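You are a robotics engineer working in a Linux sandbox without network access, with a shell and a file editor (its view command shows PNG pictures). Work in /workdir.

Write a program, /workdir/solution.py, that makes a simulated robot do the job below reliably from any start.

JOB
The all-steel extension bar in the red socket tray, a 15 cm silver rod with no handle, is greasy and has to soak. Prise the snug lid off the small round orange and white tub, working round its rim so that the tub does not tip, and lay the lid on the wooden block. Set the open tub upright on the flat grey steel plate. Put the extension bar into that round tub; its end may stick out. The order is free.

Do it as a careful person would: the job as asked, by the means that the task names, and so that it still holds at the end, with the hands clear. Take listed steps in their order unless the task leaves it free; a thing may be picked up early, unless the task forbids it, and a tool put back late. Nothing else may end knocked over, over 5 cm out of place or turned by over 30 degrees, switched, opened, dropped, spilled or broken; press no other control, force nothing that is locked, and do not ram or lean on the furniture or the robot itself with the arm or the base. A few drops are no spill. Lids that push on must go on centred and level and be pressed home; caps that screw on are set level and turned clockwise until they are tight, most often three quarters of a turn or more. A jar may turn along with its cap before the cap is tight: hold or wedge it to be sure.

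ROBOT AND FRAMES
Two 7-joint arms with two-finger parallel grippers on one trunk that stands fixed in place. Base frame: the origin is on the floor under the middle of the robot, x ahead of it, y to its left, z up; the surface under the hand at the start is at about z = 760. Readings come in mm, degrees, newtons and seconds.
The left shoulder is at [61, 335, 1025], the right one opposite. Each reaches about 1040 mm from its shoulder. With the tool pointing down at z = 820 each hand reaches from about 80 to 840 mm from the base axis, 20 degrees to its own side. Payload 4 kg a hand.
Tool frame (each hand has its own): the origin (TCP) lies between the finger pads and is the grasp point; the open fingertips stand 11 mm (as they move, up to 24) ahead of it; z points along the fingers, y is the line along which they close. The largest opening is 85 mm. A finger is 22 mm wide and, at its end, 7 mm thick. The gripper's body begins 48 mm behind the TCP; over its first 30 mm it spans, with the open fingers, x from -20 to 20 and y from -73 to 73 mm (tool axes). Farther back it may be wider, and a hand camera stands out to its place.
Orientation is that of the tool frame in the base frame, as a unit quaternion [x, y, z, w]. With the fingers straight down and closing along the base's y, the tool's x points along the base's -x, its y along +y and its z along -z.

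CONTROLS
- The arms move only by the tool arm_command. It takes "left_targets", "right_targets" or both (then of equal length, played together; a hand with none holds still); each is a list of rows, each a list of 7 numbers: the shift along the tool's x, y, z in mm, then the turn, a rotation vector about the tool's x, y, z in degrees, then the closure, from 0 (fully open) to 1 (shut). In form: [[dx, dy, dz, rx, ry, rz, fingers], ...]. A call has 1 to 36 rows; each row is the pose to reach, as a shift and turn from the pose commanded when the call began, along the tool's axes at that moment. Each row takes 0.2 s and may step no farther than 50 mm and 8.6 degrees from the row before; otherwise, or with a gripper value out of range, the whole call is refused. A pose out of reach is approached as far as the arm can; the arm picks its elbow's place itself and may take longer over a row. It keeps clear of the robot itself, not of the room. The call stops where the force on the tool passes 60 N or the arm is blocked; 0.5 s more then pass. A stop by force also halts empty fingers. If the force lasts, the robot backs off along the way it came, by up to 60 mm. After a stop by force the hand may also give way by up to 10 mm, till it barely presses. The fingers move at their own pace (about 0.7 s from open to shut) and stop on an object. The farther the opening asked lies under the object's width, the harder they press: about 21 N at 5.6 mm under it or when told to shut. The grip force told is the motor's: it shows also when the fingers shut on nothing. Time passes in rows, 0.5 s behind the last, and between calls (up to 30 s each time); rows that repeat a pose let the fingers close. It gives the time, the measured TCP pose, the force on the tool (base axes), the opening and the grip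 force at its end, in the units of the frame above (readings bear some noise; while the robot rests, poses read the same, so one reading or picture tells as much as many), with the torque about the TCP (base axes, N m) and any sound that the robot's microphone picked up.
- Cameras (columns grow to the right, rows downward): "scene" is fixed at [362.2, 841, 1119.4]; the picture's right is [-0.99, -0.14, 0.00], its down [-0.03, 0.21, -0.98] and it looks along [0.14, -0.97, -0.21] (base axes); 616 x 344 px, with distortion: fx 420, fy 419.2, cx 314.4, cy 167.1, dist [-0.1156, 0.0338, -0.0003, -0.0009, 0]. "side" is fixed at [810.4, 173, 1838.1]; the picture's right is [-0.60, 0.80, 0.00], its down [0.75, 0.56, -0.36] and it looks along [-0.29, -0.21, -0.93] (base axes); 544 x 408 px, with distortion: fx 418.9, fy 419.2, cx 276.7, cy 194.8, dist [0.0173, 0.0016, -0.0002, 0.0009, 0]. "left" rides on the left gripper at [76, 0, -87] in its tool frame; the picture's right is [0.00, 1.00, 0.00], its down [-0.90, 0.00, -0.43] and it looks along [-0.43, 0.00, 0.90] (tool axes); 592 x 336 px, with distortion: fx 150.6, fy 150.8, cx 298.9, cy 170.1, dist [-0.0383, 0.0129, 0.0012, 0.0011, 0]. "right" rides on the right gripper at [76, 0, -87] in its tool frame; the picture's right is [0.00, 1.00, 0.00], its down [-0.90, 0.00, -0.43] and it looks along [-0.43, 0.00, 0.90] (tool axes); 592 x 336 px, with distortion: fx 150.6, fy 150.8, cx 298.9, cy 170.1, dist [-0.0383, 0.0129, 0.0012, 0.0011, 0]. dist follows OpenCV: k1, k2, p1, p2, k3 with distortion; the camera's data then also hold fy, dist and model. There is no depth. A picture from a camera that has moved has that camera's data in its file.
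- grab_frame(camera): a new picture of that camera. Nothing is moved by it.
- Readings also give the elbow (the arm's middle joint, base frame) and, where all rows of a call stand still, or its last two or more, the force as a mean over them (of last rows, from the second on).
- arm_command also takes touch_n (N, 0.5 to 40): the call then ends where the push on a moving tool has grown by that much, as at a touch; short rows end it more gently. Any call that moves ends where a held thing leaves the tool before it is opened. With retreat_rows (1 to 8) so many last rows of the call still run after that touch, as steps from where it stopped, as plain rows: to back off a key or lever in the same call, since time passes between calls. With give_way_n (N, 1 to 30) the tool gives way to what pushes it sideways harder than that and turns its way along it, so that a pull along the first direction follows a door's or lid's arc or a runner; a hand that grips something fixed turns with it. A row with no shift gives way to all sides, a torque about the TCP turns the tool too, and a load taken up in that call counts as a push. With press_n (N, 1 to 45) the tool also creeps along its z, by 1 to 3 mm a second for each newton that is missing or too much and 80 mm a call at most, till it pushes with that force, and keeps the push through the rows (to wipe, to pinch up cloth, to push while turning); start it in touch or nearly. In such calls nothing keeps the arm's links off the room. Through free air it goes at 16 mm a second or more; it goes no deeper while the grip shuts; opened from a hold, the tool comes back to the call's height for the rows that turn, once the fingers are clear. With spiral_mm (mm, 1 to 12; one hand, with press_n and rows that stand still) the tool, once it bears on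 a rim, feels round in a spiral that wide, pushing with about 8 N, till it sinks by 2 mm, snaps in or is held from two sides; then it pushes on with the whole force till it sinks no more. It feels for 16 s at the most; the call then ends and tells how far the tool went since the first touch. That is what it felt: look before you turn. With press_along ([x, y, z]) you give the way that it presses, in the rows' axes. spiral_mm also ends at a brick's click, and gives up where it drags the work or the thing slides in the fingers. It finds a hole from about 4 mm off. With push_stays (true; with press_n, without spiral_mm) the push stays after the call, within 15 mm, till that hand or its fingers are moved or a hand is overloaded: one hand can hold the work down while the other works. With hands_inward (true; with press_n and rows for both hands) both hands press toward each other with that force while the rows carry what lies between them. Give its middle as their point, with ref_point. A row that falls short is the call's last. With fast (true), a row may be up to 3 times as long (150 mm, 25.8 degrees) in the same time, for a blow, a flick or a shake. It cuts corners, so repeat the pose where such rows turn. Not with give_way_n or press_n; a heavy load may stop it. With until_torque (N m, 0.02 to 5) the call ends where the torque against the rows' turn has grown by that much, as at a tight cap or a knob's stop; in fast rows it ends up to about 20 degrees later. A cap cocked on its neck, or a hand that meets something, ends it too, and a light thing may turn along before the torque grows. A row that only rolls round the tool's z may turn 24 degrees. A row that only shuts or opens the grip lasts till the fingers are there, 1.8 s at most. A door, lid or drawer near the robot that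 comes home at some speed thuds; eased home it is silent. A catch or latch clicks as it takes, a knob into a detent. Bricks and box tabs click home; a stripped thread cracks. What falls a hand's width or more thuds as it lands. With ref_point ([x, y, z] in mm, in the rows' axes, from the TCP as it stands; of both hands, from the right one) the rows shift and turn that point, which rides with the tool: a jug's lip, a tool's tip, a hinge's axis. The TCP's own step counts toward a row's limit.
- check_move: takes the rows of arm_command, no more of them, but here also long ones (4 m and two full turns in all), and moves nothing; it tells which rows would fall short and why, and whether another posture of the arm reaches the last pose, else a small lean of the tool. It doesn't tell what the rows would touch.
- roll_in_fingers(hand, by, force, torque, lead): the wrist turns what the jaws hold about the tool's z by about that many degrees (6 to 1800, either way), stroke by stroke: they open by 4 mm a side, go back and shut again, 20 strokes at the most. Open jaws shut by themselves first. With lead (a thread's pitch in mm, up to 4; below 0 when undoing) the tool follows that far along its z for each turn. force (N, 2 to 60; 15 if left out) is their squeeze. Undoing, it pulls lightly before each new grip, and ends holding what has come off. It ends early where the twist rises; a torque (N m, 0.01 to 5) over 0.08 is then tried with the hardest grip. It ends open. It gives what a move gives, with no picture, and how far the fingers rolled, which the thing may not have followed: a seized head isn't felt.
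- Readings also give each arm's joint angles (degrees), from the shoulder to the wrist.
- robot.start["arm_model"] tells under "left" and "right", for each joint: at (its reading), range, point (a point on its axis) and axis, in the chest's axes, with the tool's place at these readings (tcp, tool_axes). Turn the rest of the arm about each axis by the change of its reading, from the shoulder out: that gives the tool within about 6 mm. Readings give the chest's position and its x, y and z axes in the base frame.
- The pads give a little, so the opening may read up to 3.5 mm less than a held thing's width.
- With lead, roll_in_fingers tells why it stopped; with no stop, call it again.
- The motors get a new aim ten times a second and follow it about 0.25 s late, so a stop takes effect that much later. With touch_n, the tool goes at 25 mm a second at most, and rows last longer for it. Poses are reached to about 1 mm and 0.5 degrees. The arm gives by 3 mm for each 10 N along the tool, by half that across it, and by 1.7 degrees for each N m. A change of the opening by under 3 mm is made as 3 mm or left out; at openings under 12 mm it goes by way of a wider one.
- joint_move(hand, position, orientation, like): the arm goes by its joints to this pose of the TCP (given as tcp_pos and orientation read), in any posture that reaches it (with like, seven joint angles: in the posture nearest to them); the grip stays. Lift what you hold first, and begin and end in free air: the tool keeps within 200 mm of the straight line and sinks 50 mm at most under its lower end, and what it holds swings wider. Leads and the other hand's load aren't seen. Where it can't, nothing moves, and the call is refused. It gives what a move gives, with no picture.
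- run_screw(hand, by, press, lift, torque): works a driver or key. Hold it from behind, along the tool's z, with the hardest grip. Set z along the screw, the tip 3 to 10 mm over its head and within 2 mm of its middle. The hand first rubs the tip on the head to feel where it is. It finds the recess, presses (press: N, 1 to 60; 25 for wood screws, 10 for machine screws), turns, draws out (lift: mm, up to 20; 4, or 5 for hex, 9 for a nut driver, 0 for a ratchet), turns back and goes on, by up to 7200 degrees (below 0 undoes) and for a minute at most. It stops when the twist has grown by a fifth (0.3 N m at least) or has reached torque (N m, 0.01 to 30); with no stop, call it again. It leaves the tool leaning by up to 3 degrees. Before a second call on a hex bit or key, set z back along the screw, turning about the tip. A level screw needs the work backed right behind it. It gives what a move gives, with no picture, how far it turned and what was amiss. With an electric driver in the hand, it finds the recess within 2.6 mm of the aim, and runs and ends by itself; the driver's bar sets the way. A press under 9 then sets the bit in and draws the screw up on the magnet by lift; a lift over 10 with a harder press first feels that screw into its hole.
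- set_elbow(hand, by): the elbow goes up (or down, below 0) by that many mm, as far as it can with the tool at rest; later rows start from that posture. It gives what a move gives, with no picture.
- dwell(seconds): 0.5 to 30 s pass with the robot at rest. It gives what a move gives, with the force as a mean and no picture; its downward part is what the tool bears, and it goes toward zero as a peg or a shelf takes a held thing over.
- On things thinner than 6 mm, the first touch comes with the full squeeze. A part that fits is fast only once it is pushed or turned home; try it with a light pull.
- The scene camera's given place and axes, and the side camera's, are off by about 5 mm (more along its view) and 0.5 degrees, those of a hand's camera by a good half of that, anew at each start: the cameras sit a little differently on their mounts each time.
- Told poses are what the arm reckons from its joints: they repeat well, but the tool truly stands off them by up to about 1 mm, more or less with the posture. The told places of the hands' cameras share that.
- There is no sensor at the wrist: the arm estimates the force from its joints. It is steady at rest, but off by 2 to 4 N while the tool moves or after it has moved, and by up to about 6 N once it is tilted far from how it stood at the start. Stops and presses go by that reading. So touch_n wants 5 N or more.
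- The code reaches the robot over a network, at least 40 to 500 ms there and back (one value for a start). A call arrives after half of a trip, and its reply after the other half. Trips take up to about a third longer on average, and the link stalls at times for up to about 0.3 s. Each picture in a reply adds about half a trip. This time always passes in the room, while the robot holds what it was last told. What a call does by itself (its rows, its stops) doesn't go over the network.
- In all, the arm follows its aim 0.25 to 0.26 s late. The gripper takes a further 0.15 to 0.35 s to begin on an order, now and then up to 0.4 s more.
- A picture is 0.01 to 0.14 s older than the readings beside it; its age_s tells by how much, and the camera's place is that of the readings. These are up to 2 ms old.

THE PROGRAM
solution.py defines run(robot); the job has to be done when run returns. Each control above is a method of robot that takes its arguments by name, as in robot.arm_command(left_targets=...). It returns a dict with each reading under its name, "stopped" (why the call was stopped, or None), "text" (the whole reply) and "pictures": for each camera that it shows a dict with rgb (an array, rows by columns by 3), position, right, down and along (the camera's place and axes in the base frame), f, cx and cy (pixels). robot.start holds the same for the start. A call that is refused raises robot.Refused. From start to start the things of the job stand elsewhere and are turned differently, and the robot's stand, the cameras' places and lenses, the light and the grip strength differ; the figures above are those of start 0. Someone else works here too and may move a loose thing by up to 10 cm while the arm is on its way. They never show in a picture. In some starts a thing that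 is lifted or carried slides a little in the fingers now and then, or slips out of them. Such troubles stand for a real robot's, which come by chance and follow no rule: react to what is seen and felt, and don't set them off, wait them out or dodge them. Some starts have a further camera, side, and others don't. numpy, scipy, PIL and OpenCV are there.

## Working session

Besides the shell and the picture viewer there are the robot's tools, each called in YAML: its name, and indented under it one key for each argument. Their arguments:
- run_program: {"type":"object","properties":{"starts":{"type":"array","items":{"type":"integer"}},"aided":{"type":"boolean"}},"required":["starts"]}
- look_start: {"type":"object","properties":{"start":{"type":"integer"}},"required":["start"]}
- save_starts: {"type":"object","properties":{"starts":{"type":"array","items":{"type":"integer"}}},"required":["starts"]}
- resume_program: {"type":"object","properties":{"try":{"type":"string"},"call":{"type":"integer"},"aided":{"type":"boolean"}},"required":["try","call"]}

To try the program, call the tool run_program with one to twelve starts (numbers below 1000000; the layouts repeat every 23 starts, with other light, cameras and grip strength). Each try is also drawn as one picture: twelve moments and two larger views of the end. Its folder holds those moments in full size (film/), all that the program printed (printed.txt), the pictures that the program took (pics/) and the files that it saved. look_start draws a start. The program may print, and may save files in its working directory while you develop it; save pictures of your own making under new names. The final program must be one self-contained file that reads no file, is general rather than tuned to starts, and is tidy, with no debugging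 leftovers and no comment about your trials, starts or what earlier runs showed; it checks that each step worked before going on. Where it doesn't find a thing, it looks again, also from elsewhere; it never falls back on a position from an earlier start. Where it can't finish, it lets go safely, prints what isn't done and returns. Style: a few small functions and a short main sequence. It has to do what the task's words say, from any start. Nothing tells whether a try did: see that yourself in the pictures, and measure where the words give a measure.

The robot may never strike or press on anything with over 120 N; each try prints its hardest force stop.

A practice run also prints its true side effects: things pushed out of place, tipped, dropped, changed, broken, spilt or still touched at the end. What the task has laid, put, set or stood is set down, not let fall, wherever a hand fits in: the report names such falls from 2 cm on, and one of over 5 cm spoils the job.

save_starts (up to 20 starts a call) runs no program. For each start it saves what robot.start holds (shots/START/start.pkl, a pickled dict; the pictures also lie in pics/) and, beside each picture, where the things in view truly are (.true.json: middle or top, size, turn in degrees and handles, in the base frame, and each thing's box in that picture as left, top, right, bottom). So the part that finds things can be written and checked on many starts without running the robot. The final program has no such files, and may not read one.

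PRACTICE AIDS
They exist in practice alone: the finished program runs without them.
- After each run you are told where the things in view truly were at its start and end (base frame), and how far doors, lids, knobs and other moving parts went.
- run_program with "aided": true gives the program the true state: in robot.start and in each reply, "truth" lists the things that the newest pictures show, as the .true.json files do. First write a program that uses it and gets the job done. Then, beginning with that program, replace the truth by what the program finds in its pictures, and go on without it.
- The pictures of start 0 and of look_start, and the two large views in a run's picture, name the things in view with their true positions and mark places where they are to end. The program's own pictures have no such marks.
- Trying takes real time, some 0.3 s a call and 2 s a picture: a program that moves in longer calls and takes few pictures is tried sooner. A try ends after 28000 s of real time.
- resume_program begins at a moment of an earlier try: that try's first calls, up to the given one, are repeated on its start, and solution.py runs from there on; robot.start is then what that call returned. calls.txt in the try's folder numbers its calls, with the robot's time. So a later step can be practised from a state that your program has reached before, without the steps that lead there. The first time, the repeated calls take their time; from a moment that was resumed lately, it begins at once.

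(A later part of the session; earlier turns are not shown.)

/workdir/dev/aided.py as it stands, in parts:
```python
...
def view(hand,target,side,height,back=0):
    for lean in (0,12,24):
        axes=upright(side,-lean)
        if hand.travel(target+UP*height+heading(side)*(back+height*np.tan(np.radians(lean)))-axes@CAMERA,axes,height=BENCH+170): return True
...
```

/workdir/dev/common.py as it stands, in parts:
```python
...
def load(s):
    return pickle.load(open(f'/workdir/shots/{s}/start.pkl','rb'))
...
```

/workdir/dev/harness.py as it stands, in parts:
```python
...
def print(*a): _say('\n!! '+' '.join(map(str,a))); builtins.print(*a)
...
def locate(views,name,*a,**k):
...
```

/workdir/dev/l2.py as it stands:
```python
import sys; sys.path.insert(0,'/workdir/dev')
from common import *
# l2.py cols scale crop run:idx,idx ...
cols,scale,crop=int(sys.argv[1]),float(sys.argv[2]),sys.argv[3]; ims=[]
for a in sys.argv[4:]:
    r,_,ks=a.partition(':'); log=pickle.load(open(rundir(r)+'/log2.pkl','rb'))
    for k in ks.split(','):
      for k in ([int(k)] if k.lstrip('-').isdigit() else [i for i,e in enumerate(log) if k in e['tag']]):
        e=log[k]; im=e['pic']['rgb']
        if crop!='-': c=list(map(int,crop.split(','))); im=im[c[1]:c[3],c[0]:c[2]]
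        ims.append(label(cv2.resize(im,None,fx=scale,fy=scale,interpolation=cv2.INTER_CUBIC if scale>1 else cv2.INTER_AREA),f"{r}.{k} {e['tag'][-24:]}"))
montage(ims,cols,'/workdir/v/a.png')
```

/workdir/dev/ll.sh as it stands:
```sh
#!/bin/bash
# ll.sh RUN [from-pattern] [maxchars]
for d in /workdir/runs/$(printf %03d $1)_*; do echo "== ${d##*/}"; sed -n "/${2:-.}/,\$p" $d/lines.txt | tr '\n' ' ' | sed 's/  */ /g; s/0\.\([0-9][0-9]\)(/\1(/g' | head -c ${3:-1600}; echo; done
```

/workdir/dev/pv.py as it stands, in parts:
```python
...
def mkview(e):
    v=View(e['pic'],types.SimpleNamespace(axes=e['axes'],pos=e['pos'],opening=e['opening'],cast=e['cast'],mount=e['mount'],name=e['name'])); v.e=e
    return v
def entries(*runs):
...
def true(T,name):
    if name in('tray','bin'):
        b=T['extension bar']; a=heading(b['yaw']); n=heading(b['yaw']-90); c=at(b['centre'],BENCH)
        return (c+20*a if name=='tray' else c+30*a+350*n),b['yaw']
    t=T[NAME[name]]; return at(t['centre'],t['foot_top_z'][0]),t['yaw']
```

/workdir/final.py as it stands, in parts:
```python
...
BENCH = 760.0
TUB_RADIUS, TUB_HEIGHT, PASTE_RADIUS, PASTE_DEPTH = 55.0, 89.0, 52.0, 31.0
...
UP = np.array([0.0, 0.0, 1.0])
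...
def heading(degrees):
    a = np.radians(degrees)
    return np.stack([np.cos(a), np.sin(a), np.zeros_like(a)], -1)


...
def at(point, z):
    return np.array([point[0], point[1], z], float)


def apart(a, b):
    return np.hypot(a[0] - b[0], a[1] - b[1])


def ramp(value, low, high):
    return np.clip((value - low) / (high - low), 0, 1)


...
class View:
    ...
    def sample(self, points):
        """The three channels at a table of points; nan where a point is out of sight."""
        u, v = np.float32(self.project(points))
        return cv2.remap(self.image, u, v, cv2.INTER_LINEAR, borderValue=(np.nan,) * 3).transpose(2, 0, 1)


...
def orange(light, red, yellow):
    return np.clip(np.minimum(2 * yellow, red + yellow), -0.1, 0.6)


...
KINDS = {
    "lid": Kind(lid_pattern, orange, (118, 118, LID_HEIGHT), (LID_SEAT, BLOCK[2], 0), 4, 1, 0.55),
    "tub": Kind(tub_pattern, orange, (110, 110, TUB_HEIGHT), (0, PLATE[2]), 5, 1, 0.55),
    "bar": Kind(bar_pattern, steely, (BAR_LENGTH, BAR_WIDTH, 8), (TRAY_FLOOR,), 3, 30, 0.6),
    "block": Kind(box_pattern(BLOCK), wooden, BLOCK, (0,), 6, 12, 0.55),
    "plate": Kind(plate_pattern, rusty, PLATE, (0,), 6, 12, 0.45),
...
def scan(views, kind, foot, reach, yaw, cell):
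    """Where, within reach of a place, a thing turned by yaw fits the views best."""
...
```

run_program:
  starts: [2,4,5,6]
  aided: true

```text
start 2: the program ran to its end; ended at 657 s after 470 calls; force stops 0; side effects: none; picture: runs/020_start2/film.png
truly, at the start (base frame, mm): lid middle [304.0, -48.0, 848.0], turned 106.0 degrees; oak bench block middle [320.0, 288.0, 790.0], turned 28.0 degrees; hand cleaner tub middle [304.0, -48.0, 805.0], turned 106.0 degrees; surface plate middle [333.0, -267.0, 777.0], turned -86.0 degrees; extension bar middle [790.0, -130.0, 773.0], turned -180.0 degrees; castor wheel middle [610.0, 220.0, 816.0], turned 89.0 degrees; drive socket middle [640.0, -153.0, 786.0], turned 90.0 degrees; grey tub middle [760.0, 220.0, 840.0], turned 90.0 degrees
truly, at the end (base frame, mm): lid middle [319.0, 289.0, 825.0], turned 87.0 degrees; oak bench block middle [320.0, 288.0, 790.0], turned 28.0 degrees; hand cleaner tub middle [335.0, -276.0, 839.0], turned 109.0 degrees; surface plate middle [336.0, -277.0, 777.0], turned -87.0 degrees; extension bar middle [323.0, -257.0, 862.0], turned 120.0 degrees
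Setback: the plate does not bear the tub
Setback: the bar is not to be found
Setback: the bar is not to be found
Setback: the bar is not to be found
Setback: the bar is not to be found
Setback: the bar is not to be found
Not done: the bar in the tub

start 4: the program ran to its end; ended at 556 s after 391 calls; force stops 0; side effects: none; picture: runs/020_start4/film.png
truly, at the start (base frame, mm): lid middle [522.0, 221.0, 848.0], turned -130.0 degrees; oak bench block middle [671.0, 373.0, 790.0], turned -132.0 degrees; hand cleaner tub middle [522.0, 221.0, 805.0], turned -130.0 degrees; surface plate middle [415.0, 69.0, 777.0], turned 136.0 degrees; extension bar middle [785.0, -191.0, 773.0], turned 135.0 degrees
truly, at the end (base frame, mm): lid middle [677.0, 376.0, 825.0], turned -36.0 degrees; oak bench block middle [671.0, 373.0, 790.0], turned -132.0 degrees; hand cleaner tub middle [416.0, 67.0, 839.0], turned -135.0 degrees; surface plate middle [415.0, 69.0, 777.0], turned 136.0 degrees; extension bar middle [401.0, 90.0, 862.0], turned 122.0 degrees
Setback: the left hand was stopped (stopped in row 5 (left hand): the held thing left the tool; the commanded pose is now the measured one)
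Setback: the tub has moved
Setback: the right hand was stopped (stopped in row 5 (right hand): the held thing left the tool; the commanded pose is now the measured one)
Setback: the right hand cannot reach into the tub
Setback: the right hand cannot reach into the tub
Setback: the bar is not to be found
Setback: the bar is not to be found
Not done: the bar in the tub

start 5: the program ran to its end; ended at 704 s after 484 calls; force stops 0; side effects: none; picture: runs/020_start5/film.png
truly, at the start (base frame, mm): lid middle [624.0, 148.0, 848.0], turned 67.0 degrees; oak bench block middle [727.0, 346.0, 790.0], turned -28.0 degrees; hand cleaner tub middle [624.0, 148.0, 805.0], turned 67.0 degrees; surface plate middle [344.0, -66.0, 777.0], turned -134.0 degrees; extension bar middle [749.0, -297.0, 773.0], turned 135.0 degrees; drive socket middle [627.0, -207.0, 786.0], turned 45.0 degrees; drive socket middle [623.0, -254.0, 786.0], turned 45.0 degrees; drive socket middle [619.0, -301.0, 786.0], turned 45.0 degrees
truly, at the end (base frame, mm): lid middle [728.0, 345.0, 825.0], turned 97.0 degrees; oak bench block middle [727.0, 346.0, 790.0], turned -28.0 degrees; hand cleaner tub middle [343.0, -62.0, 839.0], turned 65.0 degrees; surface plate middle [344.0, -66.0, 777.0], turned -134.0 degrees; extension bar middle [331.0, -39.0, 863.0], turned 119.0 degrees
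Setback: the plate does not bear the tub
Setback: the plate does not bear the tub
Setback: the bar is not to be found
Setback: the bar is not to be found
Setback: the bar is not to be found
Setback: the bar is not to be found
Setback: the bar is not to be found
Not done: the bar in the tub

start 6: the program ran to its end; ended at 296 s after 153 calls; force stops 0; side effects: none; picture: runs/020_start6/film.png
truly, at the start (base frame, mm): lid middle [520.0, 147.0, 848.0], turned 62.0 degrees; oak bench block middle [682.0, 254.0, 790.0], turned -23.0 degrees; hand cleaner tub middle [520.0, 147.0, 805.0], turned 62.0 degrees; surface plate middle [359.0, 52.0, 777.0], turned -134.0 degrees; extension bar middle [785.0, -191.0, 773.0], turned 135.0 degrees; drive socket middle [663.0, -101.0, 786.0], turned 45.0 degrees; drive socket middle [658.0, -148.0, 786.0], turned 45.0 degrees; drive socket middle [654.0, -195.0, 786.0], turned 45.0 degrees; drive socket middle [726.0, -165.0, 785.0], turned 45.0 degrees; drive socket middle [722.0, -212.0, 785.0], turned 45.0 degrees; drive socket middle [718.0, -258.0, 784.0], turned 45.0 degrees
truly, at the end (base frame, mm): lid middle [683.0, 251.0, 825.0], turned 80.0 degrees; oak bench block middle [682.0, 254.0, 790.0], turned -23.0 degrees; hand cleaner tub middle [359.0, 53.0, 839.0], turned 61.0 degrees; surface plate middle [359.0, 52.0, 777.0], turned -134.0 degrees; extension bar middle [347.0, 74.0, 862.0], turned 120.0 degrees
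Done.
```

```bash
cd /workdir && dev/ll.sh 20
```

```text
== 020_start2
lid3:72(0,-1^83) block3:90(0,-3) plate3:61(-1,-1) tray3:80(-7,2) bin3:81(2,2) bar3:72(2,-1) lid4:87(1,1^83) <calibrate #11 22s> lid5:81(0,0^83) lid6:83(-2,-2^83) lid7:84(1,1^83) lid8:82(-2,3^83) lid9:85(-1,2^83) lid10:85(-2,0^83) cal err [-0.5 0.5] L[ 1.5 -0.2 -3.9] R[ 0.6 0.3 -4.8] block11:92(-1,1) <flank #37 61s> lid12:93(-2,0^83) side 80 <prise #46 80s> [heard pop] lid13:77(-2,1^83) <pinch_lid #60 99s> {lid 304,-49,861 t14} {lid 304,-51,888 t19} op 9.2 <lay_lid #67 116s> {lid 312,276,896 t43} block14:79(-1,1) {lid 313,275,866 t43} block15:79(-2,1) {lid 316,283,856 t33} {lid 318,288,845 t21} {lid 319,289,833 t9} {lid 319,289,825 t0} lid16:79(-1,1^60) <tub_to_plate #82 142s> tub17:94(0,-1^0) plate18:68(-1,1) <grip_wall #92 157s> tub19:92(0,0^0) tub20:77(0,0^0) {tub 307,-50,822 t5} op 5.2 <set_tub #100 168s> {tub 318,-140,858 t5} plate21:74(-1,0) {tub 343,-257,860 t27} {plate 336,-277,777 t0} plate22:37(-55,-48) {tub 342,-257,854 t27} [stop#107 stopped in row 10 (left hand): the force on the tool changed] !! Setback: the plate does not bear the tub {tub 314,-35,831 t26} {tub 315,-35,820 t26} [stop#110 stopped in row 6 (left hand): the force on the tool changed ] {tub 320,-30,805 t0} <tub_to_plate #112 189s> tub23:95(0,0^0) plate24:66(-1,1) <grip_wall #118 195s> tub25:92(0,0^0) tub26:76(-1,0^0) {tub 324,-31,821 t5} op 5.2 <set_tub #128 207s> {tub 331,-147,858 t5} plate27:65(-1,1) {tub 338,-276,858 t5} plate28:21(-37,-57) {tub 335,-276,840 t2} <tub_to_plate #137 223s> tub29:94(0,-1^34) <bar_to_tub #140 225s> tub30:95(-1,-1^34) bar32:70(4,3) <pick_bar #149 241s> bar33:70(6,3) 
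== 020_start4
lid3:77(-3,-3^83) block3:87(-2,-2) plate3:61(2,-4) tray3:84(-3,1) bin3:67(5,4) bar3:56(3,-8) lid4:89(-2,0^83) <calibrate #11 21s> lid5:91(0,-2^83) lid6:88(-2,-3^83) lid7:87(-2,-1^83) lid8:93(0,-3^83) lid9:90(3,-1^83) lid10:94(3,1^83) cal err [0.6 0.2] L[-2.6 0.8 0. ] R[ 1. 2.4 -3.2] block11:91(1,1) <flank #41 70s> lid12:89(-1,2^83) side 110 <prise #51 89s> [heard pop] lid13:76(-2,6^83) <pinch_lid #73 120s> {lid 522,219,861 t14} {lid 523,217,888 t20} op 9.2 <lay_lid #80 137s> {lid 689,382,890 t44} block14:81(-1,0) {lid 689,382,863 t43} block15:83(0,0) {lid 682,379,854 t31} {lid 678,377,843 t19} {lid 676,377,830 t5} {lid 677,376,825 t0} lid16:79(0,1^60) <tub_to_plate #94 159s> tub17:93(-1,-1^0) plate18:67(3,-2) <grip_wall #100 164s> tub19:89(-1,1^0) tub20:72(-2,2^0) {tub 523,217,821 t5} op 5.2 <set_tub #108 174s> {tub 526,204,805 t0} [stop#110 stopped in row 5 (left hand): the held thing left the tool; ] !! Setback: the left hand was stopped (stopped in row 5 (left hand): the held thing left the tool; the commanded pose is now the measured one) <tub_to_plate #112 178s> tub21:94(0,0^0) tub22:93(-2,0^0) plate23:68(3,-2) <grip_wall #121 184s> {tub 562,158,805 t0} {tub 564,155,805 t0} tub24:82(0,2^0) !! Setback: the tub has moved {tub 580,136,805 t0} <tub_to_plate #126 189s> tub25:93(-1,-1^0) plate26:68(3,-2) <grip_wall #132 194s> tub27:90(1,0^0) tub28:73(2,-1^0) {tub 575,137,819 t5} op 4.3 <set_tub #140 205s> {tub 534,119,857 t5} plate29:62(3,-3) {tub 413,69,856 t5} plate30:32(-43,-52) {tub 417,66,840 t2} <tub_to_plate #149 219s> tub31:90(-1,0^34) <bar_to_tub #152 221s> tub32:92
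== 020_start5
lid3:87(-3,-3^83) block3:88(-2,-3) plate3:62(2,3) tray3:81(-2,5) bin3:77(2,6) bar3:58(1,-4) lid4:92(0,-2^83) <calibrate #11 22s> lid5:79(4,0^83) lid6:80(0,-3^83) lid7:90(-1,-2^83) lid8:93(2,-2^83) lid9:90(4,-1^83) lid10:91(3,2^83) cal err [ 1.4 -0. ] L[-1.9 2. -0.9] R[ 1.7 -1.6 -7.3] block11:93(1,1) <flank #36 59s> lid12:93(1,1^83) side 100 <prise #44 75s> [heard pop] {lid 625,148,851 t3} {lid 624,147,849 t0} lid13:71(0,3^83) <pinch_lid #66 110s> {lid 624,146,861 t14} {lid 623,143,887 t20} op 9.2 <lay_lid #73 128s> {lid 736,333,895 t44} block14:82(0,3) {lid 736,333,864 t44} block15:88(0,1) {lid 732,341,855 t32} {lid 729,344,845 t20} {lid 728,345,832 t8} {lid 728,345,825 t0} lid16:79(1,0^60) <tub_to_plate #87 148s> tub17:95(1,0^0) plate18:77(2,2) <grip_wall #94 157s> tub19:92(2,-1^0) tub20:77(1,-2^0) {tub 621,149,820 t5} op 4.8 <set_tub #103 176s> {tub 447,17,858 t5} plate21:71(0,2) {tub 343,-62,858 t5} plate22:35(-62,29) {tub 345,-64,841 t3} [stop#110 stopped in row 13 (left hand): the force on the tool changed] !! Setback: the plate does not bear the tub {tub 621,150,824 t6} {tub 623,149,806 t2} [stop#113 stopped in row 7 (left hand): the force on the tool changed ] <tub_to_plate #115 200s> tub23:95(0,0^0) plate24:77(2,2) <grip_wall #121 207s> tub25:92(1,0^0) tub26:76(1,-1^0) {tub 619,150,821 t5} op 4.8 <set_tub #129 219s> {tub 445,16,858 t5} plate27:72(0,2) {tub 342,-62,857 t5} plate28:35(-62,28) {tub 345,-64,841 t3} [stop#136 stopped in row 13 (left hand): the force on the tool changed] !! Setback: the plate does not bear the tub {tub 620,150,825 t6} {tub 622,148,806 t2}
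== 020_start6
lid3:86(-1,-3^83) block3:87(-1,-2) plate3:50(-1,-1) tray3:83(-2,1) bin3:70(2,5) bar3:58(4,-5) lid4:87(1,-3^83) <calibrate #11 25s> lid5:83(0,1^83) lid6:87(0,-2^83) lid7:86(2,-3^83) lid8:91(3,-1^83) lid9:87(2,0^83) lid10:91(1,1^83) cal err [ 1.1 -1. ] L[ 0.5 1.6 -0.6] R[-0.8 -1.1 -4.8] block11:92(1,-1) <flank #37 73s> lid12:91(2,0^83) side 110 <prise #46 94s> [heard pop] {lid 520,146,851 t3} {lid 520,146,849 t0} lid13:73(0,2^83) <pinch_lid #68 132s> {lid 521,145,861 t14} {lid 521,142,888 t20} op 9.2 <lay_lid #75 152s> {lid 691,241,894 t44} block14:82(0,2) {lid 691,240,864 t44} block15:86(1,1) {lid 686,247,855 t32} {lid 683,251,845 t21} {lid 683,251,833 t8} {lid 683,251,825 t0} lid16:79(1,-1^60) <tub_to_plate #90 179s> tub17:94(0,-3^0) plate18:61(2,-1) <grip_wall #96 187s> tub19:92(0,-2^0) tub20:75(1,-2^0) {tub 517,146,821 t5} op 5.2 <set_tub #107 211s> {tub 470,119,858 t5} plate21:59(1,-1) {tub 358,54,858 t5} plate22:31(-49,-74) {tub 361,52,840 t2} <tub_to_plate #116 228s> tub23:94(-1,-2^34) <bar_to_tub #119 232s> tub24:94(0,-1^34) bar26:61(4,-1) <pick_bar #128 248s> bar27:64(3,-2) bar28:76(8,-9) {bar 785,-191,843 t0} overhang 74 op 11.2 <dip_bar #139 266s> {bar 423,-13,945 t10} tub30:90(-1,-1^34) {bar 346,74,971 t52} {bar 347,74,862 t52} <bar_to_tub #147 286s> tub31:91(0,-1^34) !! Done. calls 153 checks 33 
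```

```bash
cd /workdir && for s in 2 4 5; do echo "== $s"; sed -n '/<pick_bar/,$p' runs/020_start$s/lines.txt | tr '\n' ' ' | sed 's/  */ /g; s/0\.\([0-9][0-9]\)(/\1(/g; s/stopped in row//g' | head -c $([ $s = 4 ] && echo 1500 || echo 420); echo; done; python - <<'EOF'
import pickle
for s in (2,4,5):
    log=pickle.load(open(f'/workdir/runs/020_start{s}/log2.pkl','rb'))
    print(s,[(k,e['tag'].split('/')[-1][:6]) for k,e in enumerate(log) if 'dip_bar' in e['tag']], [k for k,e in enumerate(log) if e['tag'].endswith('bar_to_tub')])
EOF
grep -n "right" runs/020_start4/short.txt | sed -n 12,20p | cut -c1-200
```

```text
== 2
<pick_bar #149 241s> bar33:70(6,3) bar34:80(8,2) {bar 790,-127,773 t5} {bar 789,-128,843 t5} overhang 80 op 10.8 <dip_bar #160 256s> {bar 396,-340,944 t11} tub36:87(0,0^34) {bar 322,-256,969 t53} {bar 323,-257,862 t52} [stop#166  23 (right hand): the force on the tool change] <bar_to_tub #168 273s> tub37:92(-1,-1^34) bar39:51(517,186) bar40:52(514,183) bar41:53(515,183) bar43:51(512,182) bar44:53(515,184) bar45:54(51
== 4
<pick_bar #161 242s> bar35:61(5,-2) bar36:72(12,-9) {bar 787,-190,773 t4} {bar 787,-189,843 t4} overhang 76 op 10.8 <dip_bar #172 256s> {bar 761,-147,771 t90} [stop#174  5 (right hand): the held thing left the tool;] !! Setback: the right hand was stopped ( 5 (right hand): the held thing left the tool; the commanded pose is now the measured one) <bar_to_tub #175 258s> tub38:93(-1,0^34) bar40:65(2,2) bar41:62(1,1) <pick_bar #185 269s> bar42:69(4,3) bar43:59(11,-1) {bar 761,-145,842 t89} overhang 124 op 10.8 <dip_bar #196 284s> {bar 504,-24,948 t90} tub45:92(-1,-2^34) !! Setback: the right hand cannot reach into the tub {bar 761,-145,801 t90} {bar 761,-146,772 t90} <bar_to_tub #204 298s> tub46:92(-1,0^34) bar48:67(2,3) <pick_bar #211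 305s> bar49:71(4,2) bar50:59(10,-2) {bar 760,-144,841 t89} overhang 124 op 11.2 <dip_bar #222 318s> {bar 501,-22,945 t88} tub52:92(-1,-1^34) !! Setback: the right hand cannot reach into the tub {bar 761,-144,800 t88} {bar 762,-144,772 t87} {bar 761,-144,771 t90} <bar_to_tub #230 332s> tub53:93(-1,0^34) bar55:67(2,3) <pick_bar #237 340s> bar56:68(5,1) bar57:64(9,-1) {bar 762,-143,842 t88} overhang 74 op 10.8 <dip_bar #248 354s> {bar 500,-20,948 t88} tub59:92(-1,-1^34) {bar 401,90,971 t90} {bar 401,90,862 t90} [stop#254  23 (right hand): the force on the tool change] <bar_to_tub #256 369s> tub60:91(-1,0^34) bar62:51(464,-276) bar63:49(459,-272) bar64:52(461,-270) bar66:48(464,-274) bar67:52(462,-270) bar68:51(467,-267) bar69:51(466,-267) bar71:43(442
== 5
<pick_bar #176 295s> bar39:67(5,-1) bar40:77(8,-4) {bar 751,-296,773 t4} {bar 752,-295,844 t4} overhang 76 op 10.8 <dip_bar #187 310s> {bar 406,-124,949 t5} tub42:88(0,0^34) {bar 330,-38,969 t52} {bar 331,-40,865 t52} [stop#193  23 (right hand): the force on the tool change] <bar_to_tub #195 327s> tub43:93(0,1^34) bar45:53(498,-247) bar46:54(496,-249) bar47:54(495,-249) bar49:47(506,-261) bar50:57(491,-250) bar51:54(
2 [(36, 'look_a')] [31, 38, 58, 78, 98, 118]
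4 [(45, 'look_a'), (52, 'look_a'), (59, 'look_a')] [33, 39, 47, 54, 61, 81]
5 [(42, 'look_a')] [37, 44, 63, 82, 101, 120]
```

```bash
cd /workdir && python dev/l2.py 3 0.9 - 20_2:38,22,36 20_4:61,43,44 20_5:44 20_6:32,30
```

```text
(no output)
```

View /workdir/v/a.png

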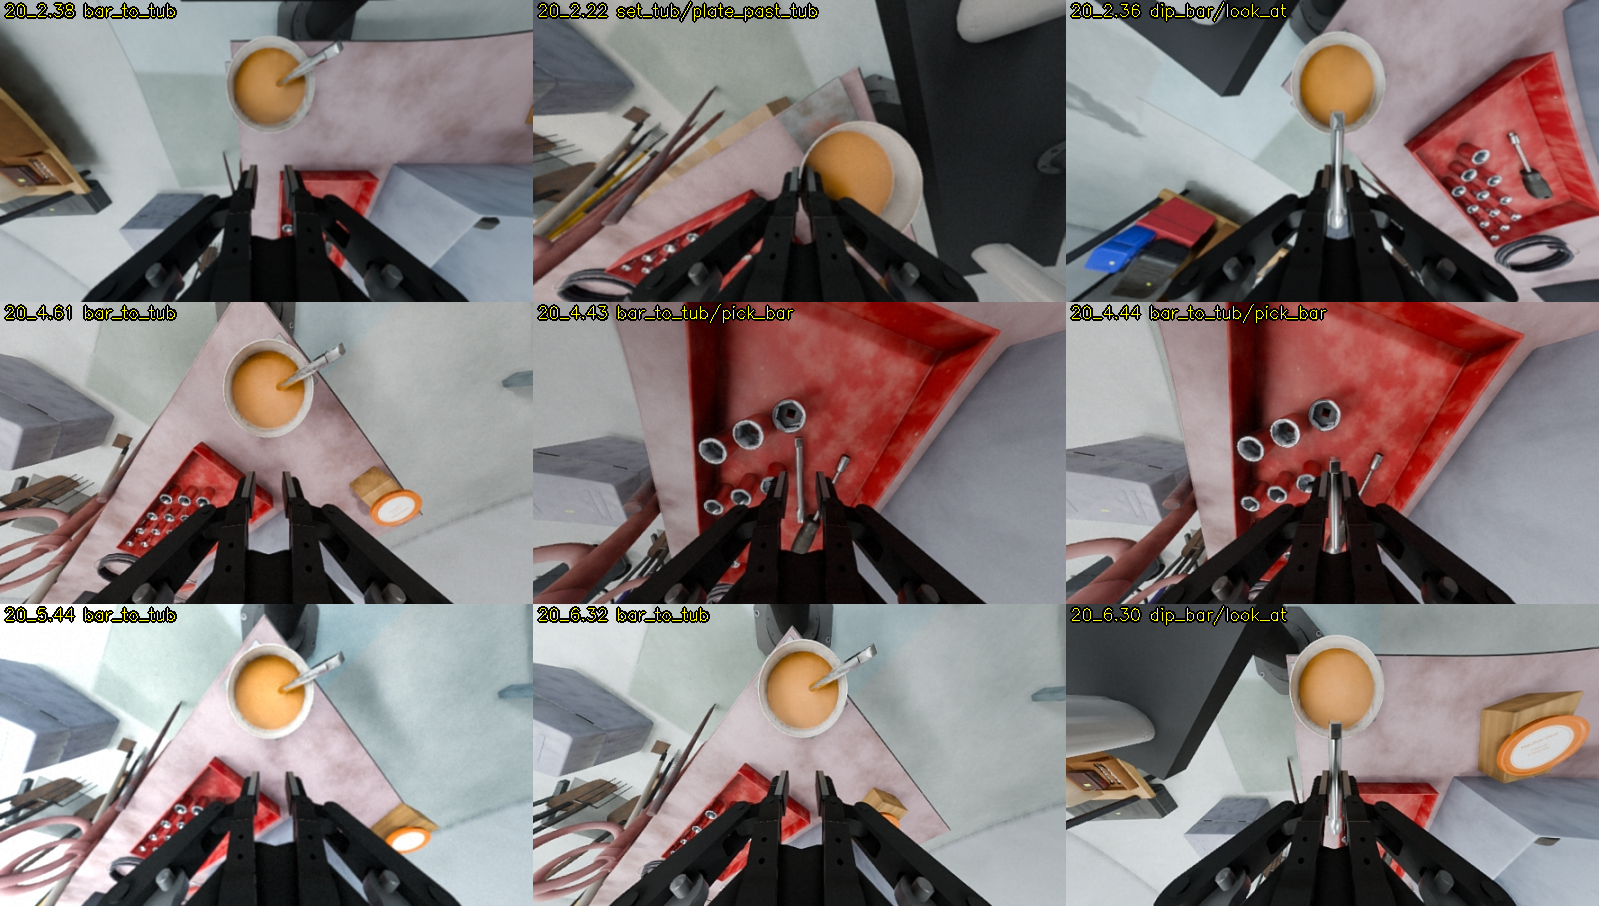

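```bash
cd /workdir/dev && cat > t9.py <<'EOF'
from pv import *
import pv
E=list(entries(15,16,19,20))
print(E[-1][1]['T']['extension bar'])
def dip(view,tub):
    pts=tub+UP*(TUB_HEIGHT-PASTE_DEPTH)+np.arange(34,47,2)[:,None,None]*heading(np.arange(0,360,3.))
    s=orange(*view.sample(pts)).mean(0)
    return np.nanmin(s)/np.nanmedian(s)
P=[];N=[]
for n,e in E:
    if e['tag'] in('bar check','tub check','open tub') or e['tag'].endswith('bar_to_tub'):
        c=true(e['T'],'tub')[0]; v=mkview(e); f=locate([v],'tub',c,floors=[c[2]-BENCH])
        (P if apart(e['T']['extension bar']['centre'],c)<50 else N).append(round(float(dip(v,f.foot)),2))
print('pos',sorted(P));print('neg',sorted(N))
def bare(light,red,yellow): return ramp(red,.45,.1)/2
def half(light,red,yellow): return ramp(red,.45,.1)*ramp(light,-2.0,-1.3)/2
def tight(light,red,yellow): return ramp(red,.4,.2)/2
V=[(n,mkview(e),e) for n,e in E if (e['tag']=='bar far' or e['tag'].endswith('pick_bar/look_at'))]
for sh in (steely,bare,half,tight):
    K=KINDS['bar']._replace(shade=sh); pv.KINDS['bar']=K; a=[];b=[]
    for n,v,e in V:
        t=e['T']; c=at(t['extension bar']['centre'],764); y=t['extension bar']['yaw']
        a.append(locate([v],'bar',c,12).score)
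        nd=t['nut driver']; b.append(max(scan([v],K,at(nd['centre'],764)+heading(nd['yaw'])*d,16,nd['yaw']+dy,1.5).score for d in range(-80,81,20) for dy in(-3,0,3) if apart(at(nd['centre'],764)+heading(nd['yaw'])*d,c)>28))
    print(sh.__name__,'true',np.round(sorted(a)[:4],2),np.median(a).round(2),'decoy',np.round(sorted(b)[-4:],2))
EOF
python t9.py
```

```text
{'name': 'extension bar', 'centre': [347.0, 74.0, 862.0], 'size': [150.0, 18.0, 19.0], 'yaw': 120.0, 'tilt': 52, 'foot_top_z': [797.0, 927.0]}
pos [0.03, 0.04, 0.04, 0.05, 0.05, 0.05, 0.05, 0.06, 0.06, 0.06, 0.07, 0.07, 0.08, 0.08, 0.09, 0.1, 0.11, 0.11, 0.12, 0.12, 0.13, 0.16]
neg [0.71, 0.73, 0.76, 0.82, 0.85, 0.85, 0.92, 0.92, 0.93, 0.94, 0.97, 1.0, 1.0, 1.0, 1.0, 1.0, 1.0, 1.0, 1.0, 1.0, 1.0, 1.0, 1.0, 1.0, 1.0, 1.0, 1.0]
steely true [0.61 0.64 0.67 0.68] 0.73 decoy [0.55 0.55 0.56 0.59]
bare true [0.61 0.64 0.66 0.67] 0.73 decoy [0.54 0.54 0.55 0.55]
half true [0.61 0.64 0.66 0.67] 0.73 decoy [0.54 0.54 0.55 0.55]
tight true [0.61 0.65 0.66 0.67] 0.73 decoy [0.53 0.53 0.54 0.55]
```

```bash
cd /workdir && cat src/a_geom.py src/b0.py
```

```text
"""Prise the lid off the tub, lay it on the block, set the tub on the plate, put the bar in the tub."""
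from collections import namedtuple
from itertools import product

import cv2
import numpy as np
from scipy.spatial.transform import Rotation

# Lengths are in mm, angles in degrees, places in the base frame.
BENCH = 760.0
TUB_RADIUS, TUB_HEIGHT, PASTE_RADIUS, PASTE_DEPTH = 55.0, 89.0, 52.0, 31.0
LID_RADIUS, LID_HEIGHT, LID_SEAT, LABEL_RADIUS = 59.0, 10.0, 83.0, 41.0
BAR_LENGTH, BAR_WIDTH, TRAY_FLOOR = 150.0, 12.5, 4.0
BLOCK, PLATE, TRAY, BIN = (160, 80, 60), (150, 100, 34), (480, 240, 48), (500, 340, 160)
WIDEST, AJAR, HALF_FINGER = 85.3, 30.0, 11.0
CAMERA = np.array([76.0, 0.0, -87.0])
UP = np.array([0.0, 0.0, 1.0])

Thing = namedtuple("Thing", "score foot yaw")


class Setback(Exception):
    """A step did not go as it should."""


def require(condition, complaint):
    if not condition:
        raise Setback(complaint)


def cheapest_first(costed):
    return [option for _, option in sorted(costed, key=lambda pair: pair[0])]


# ---------------------------------------------------------------- geometry

def heading(degrees):
    a = np.radians(degrees)
    return np.stack([np.cos(a), np.sin(a), np.zeros_like(a)], -1)


def bearing(vector):
    return np.degrees(np.arctan2(vector[1], vector[0]))


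def wrap(degrees, period=360):
    return (degrees + period / 2) % period - period / 2


def at(point, z):
    return np.array([point[0], point[1], z], float)


def apart(a, b):
    return np.hypot(a[0] - b[0], a[1] - b[1])


def ramp(value, low, high):
    return np.clip((value - low) / (high - low), 0, 1)


def turn(vector):
    return Rotation.from_rotvec(vector, degrees=True).as_matrix()


def upright(camera_side, lean=0.0):
    """Tool axes for fingers down, the camera on the given side, the fingers swung that way by lean."""
    x = heading(camera_side)
    return np.column_stack([x, np.cross(-UP, x), -UP]) @ turn([0, lean, 0])


def sideways(side, pitch):
    """Tool axes for a hand that comes from the given side, one finger above the other."""
    return upright(side - 90) @ turn([pitch - 90, 0, 0])


def fingertip(opening):
    """How far the fingertips stand ahead of the TCP."""
    return np.sqrt(57.15 ** 2 - (opening / 2 - 5.7) ** 2) - 32.7


def hand_balls(opening):
    """The hand and wrist as balls: x, y, z in the tool frame, and radius."""
    return [(0, 0, -110, 45), (0, 0, -170, 48), (0, 0, -240, 50), (0, 0, -310, 70),
            (*CAMERA, 26), (65, 0, -160, 40), (-50, 0, -110, 28)] + [
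        (0, side * y, z, radius) for side in (-1, 1)
        for y, z, radius in ((44 + opening / 10, -62, 22), (opening / 2 + 12, -18, 16), (opening / 2 + 3, 14, 10))]


# ---------------------------------------------------------------- pictures

class View:
    """A hand camera's picture as log brightness, redness and yellowness, with the fingers blanked out."""

    def __init__(self, picture, hand):
        self.lens, self.tool, self.hand = picture, hand.axes, hand
        self.axes = np.column_stack([picture["right"], picture["down"], picture["along"]])
        red, green, blue = (np.log(picture["rgb"] + 12.0) - hand.cast).transpose(2, 0, 1)
        self.image = np.dstack([green, red - green, green - blue]).astype(np.float32)
        gap, tip = hand.opening / 2, fingertip(hand.opening) + 2
        finger = [(x, y, z) for x in (-13, 14) for y, z in (
            (gap - 2, tip), (gap + 11, tip), (50 + gap * 0.7, -38), (70, -75), (gap - 2, -50))]
        for part in (finger, np.multiply(finger, (1, -1, 1)), list(product((-30, 24), (-45, 45), (-42, -75)))):
            self.blank(hand.pos + np.array(part) @ self.tool.T)

    @property
    def pos(self):
        return self.lens["position"] + self.tool @ self.hand.mount

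    def project(self, points):
        local = (points - self.pos) @ self.axes
        x, y = np.moveaxis(local[..., :2] / np.maximum(local[..., 2:], 1e-3), -1, 0).clip(-4, 4)
        k1, k2, p1, p2, k3 = self.lens["dist"]
        r2 = np.minimum(x * x + y * y, 6)
        gain = 1 + r2 * (k1 + r2 * (k2 + r2 * k3))
        return (self.lens["cx"] + self.lens["f"] * (x * gain + 2 * p1 * x * y + p2 * (r2 + 2 * x * x)),
                self.lens["cy"] + self.lens["fy"] * (y * gain + p1 * (r2 + 2 * y * y) + 2 * p2 * x * y))

    def blank(self, corners):
        outline = cv2.convexHull(np.int32(np.column_stack(self.project(corners))))
        cv2.fillConvexPoly(self.image, outline, (np.nan,) * 3)

    def sample(self, points):
        """The three channels at a table of points; nan where a point is out of sight."""
        u, v = np.float32(self.project(points))
        return cv2.remap(self.image, u, v, cv2.INTER_LINEAR, borderValue=(np.nan,) * 3).transpose(2, 0, 1)


def colour_cast(picture):
    logs = np.log(picture["rgb"].reshape(-1, 3) + 12.0)
    return np.median(logs[logs.min(1) >= np.median(logs.min(1))], axis=0)


def grid(count, cell):
    steps = np.arange(-count, count + 1) * cell
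    return np.stack([*np.meshgrid(steps, steps), np.zeros((len(steps),) * 2)], -1)


def from_circle(points, radius):
    return np.hypot(points[..., 0], points[..., 1]) - radius


def from_box(points, size):
    return np.max(abs(points[..., :2]) - np.array(size[:2]) / 2, axis=-1)


def sunk(points, eye, depth):
    """Where the lines of sight through the points are at that depth under them."""
    return points + (points - eye) * depth / eye[2]


def from_solid(points, eye, size):
    return np.min([from_box(sunk(points, eye, depth), size) for depth in np.linspace(0, size[2], 9)], axis=0)


# A pattern tells, for points on a thing's top plane, the shade to expect there and where it counts.

def lid_pattern(points, eye, cell):
    r = from_circle(points, 0)
    return ramp(r - LABEL_RADIUS, -cell, cell) * ramp(r - LID_RADIUS, cell, -cell), r < LID_RADIUS + 7


def tub_pattern(points, eye, cell):
    gap = np.maximum(from_circle(points, TUB_RADIUS - 2), from_circle(sunk(points, eye, PASTE_DEPTH), PASTE_RADIUS))
    return ramp(gap, cell, -cell), gap < 14


def plate_pattern(points, eye, cell):
    gap = from_solid(points, eye, PLATE)
    return 0.7 * ramp(gap, -cell, cell) + ramp(from_circle(points, 0), 42, 22), gap < 16


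def bar_pattern(points, eye, cell):
    return (ramp(from_box(points, (BAR_LENGTH, BAR_WIDTH)), cell, -cell),
            from_box(points, (BAR_LENGTH + 50, BAR_WIDTH + 16)) < 0)


def box_pattern(size):
    def pattern(points, eye, cell):
        gap = from_solid(points, eye, size)
        return ramp(gap, cell, -cell), gap < size[1] / 8 + 10
    return pattern


def orange(light, red, yellow):
    return np.clip(np.minimum(2 * yellow, red + yellow), -0.1, 0.6)


def wooden(light, red, yellow):
    return np.clip(yellow - 2 * np.maximum(red - 0.3 - 0.1 * yellow, 0), -0.05, 0.25) * 2


def rusty(light, red, yellow):
    return np.clip(red, 0, 0.2) * 4


def steely(light, red, yellow):
    return ramp(red, 0.45, 0.1) * ramp(light, -1.5, -1.0) / 2


def reddish(light, red, yellow):
    return np.clip(red - yellow, 0.15, 0.4) * 2


def bluish(light, red, yellow):
    return np.clip(-red - yellow, 0, 0.15) * 4


# floors: the heights over the bench on which the thing may stand; enough: the fit that counts as found.
Kind = namedtuple("Kind", "pattern shade size floors cell turns enough")
KINDS = {
    "lid": Kind(lid_pattern, orange, (118, 118, LID_HEIGHT), (LID_SEAT, BLOCK[2], 0), 4, 1, 0.55),
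    "tub": Kind(tub_pattern, orange, (110, 110, TUB_HEIGHT), (0, PLATE[2]), 5, 1, 0.55),
    "bar": Kind(bar_pattern, steely, (BAR_LENGTH, BAR_WIDTH, 8), (TRAY_FLOOR,), 3, 30, 0.6),
    "block": Kind(box_pattern(BLOCK), wooden, BLOCK, (0,), 6, 12, 0.55),
    "plate": Kind(plate_pattern, rusty, PLATE, (0,), 6, 12, 0.45),
    "tray": Kind(box_pattern(TRAY), reddish, TRAY, (0,), 12, 18, 0.5),
    "bin": Kind(box_pattern(BIN), bluish, BIN, (0,), 14, 18, 0.4)}


def correlate(shade, model, window):
    """How well the model fits the shade at each place, and what share of its window is in sight there."""
    seen, shade, window = np.float32(np.isfinite(shade)), np.nan_to_num(shade), window / window.sum()
    share, s, ss, m, mm, sm = (
        cv2.matchTemplate(np.float32(image), np.float32(window * model ** power), cv2.TM_CCORR)
        for image, power in ((seen, 0), (shade, 0), (shade ** 2, 0), (seen, 1), (seen, 2), (shade, 1)))
    n = np.maximum(share, 1e-3)
    return (sm - s * m / n) / np.sqrt((abs(ss - s * s / n) + 0.004 * n) * (abs(mm - m * m / n) + 0.002)), share


def scan(views, kind, foot, reach, yaw, cell):
    """Where, within reach of a place, a thing turned by yaw fits the views best."""
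    top, axes = foot + UP * kind.size[2], turn(UP * yaw)
    span, rim = int(reach // cell), int((0.65 * kind.size[0] + kind.size[2] * (kind.turns > 1)) // cell)
    fits, weights, places = 0, 0, grid(span, cell)
    for view in views:
        shade = kind.shade(*view.sample(top + grid(span + rim, cell) @ axes.T))
        fit, share = correlate(shade, *kind.pattern(grid(rim, cell), (view.pos - top) @ axes, cell))
        fits, weights = fits + fit * ramp(share, 0.25, 0.8), weights + ramp(share, 0.25, 0.8)
    score = np.where(from_circle(places, reach) <= 0, fits / np.maximum(weights, 0.5 + weights / 2), -1)
    near = from_circle(places - places.reshape(-1, 3)[score.argmax()], 3 * cell) < 0
    peak = np.maximum(score - score.max() + 0.01, 0) * near
    return Thing(score.max(), foot + axes @ np.tensordot(peak, places, 2) / peak.sum(), yaw)


def best(things):
    return max(things, key=lambda thing: thing.score)


def locate(views, name, around, reach=130, floors=None):
    """A rough search for a thing, then finer ones."""
    kind = KINDS[name]
    step = 180 / kind.turns
    found = best(scan(views, kind, at(around, BENCH + floor), reach, step * k, kind.cell)
                 for floor in floors or kind.floors for k in range(kind.turns))
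    for shrink in (2, 4):
        yaws = found.yaw + step / shrink ** 2 * np.arange(-2, 3) if kind.turns > 1 else [0]
        found = best([scan(views, kind, found.foot, 10 * kind.cell / shrink, yaw, kind.cell / shrink) for yaw in yaws])
    return found
```

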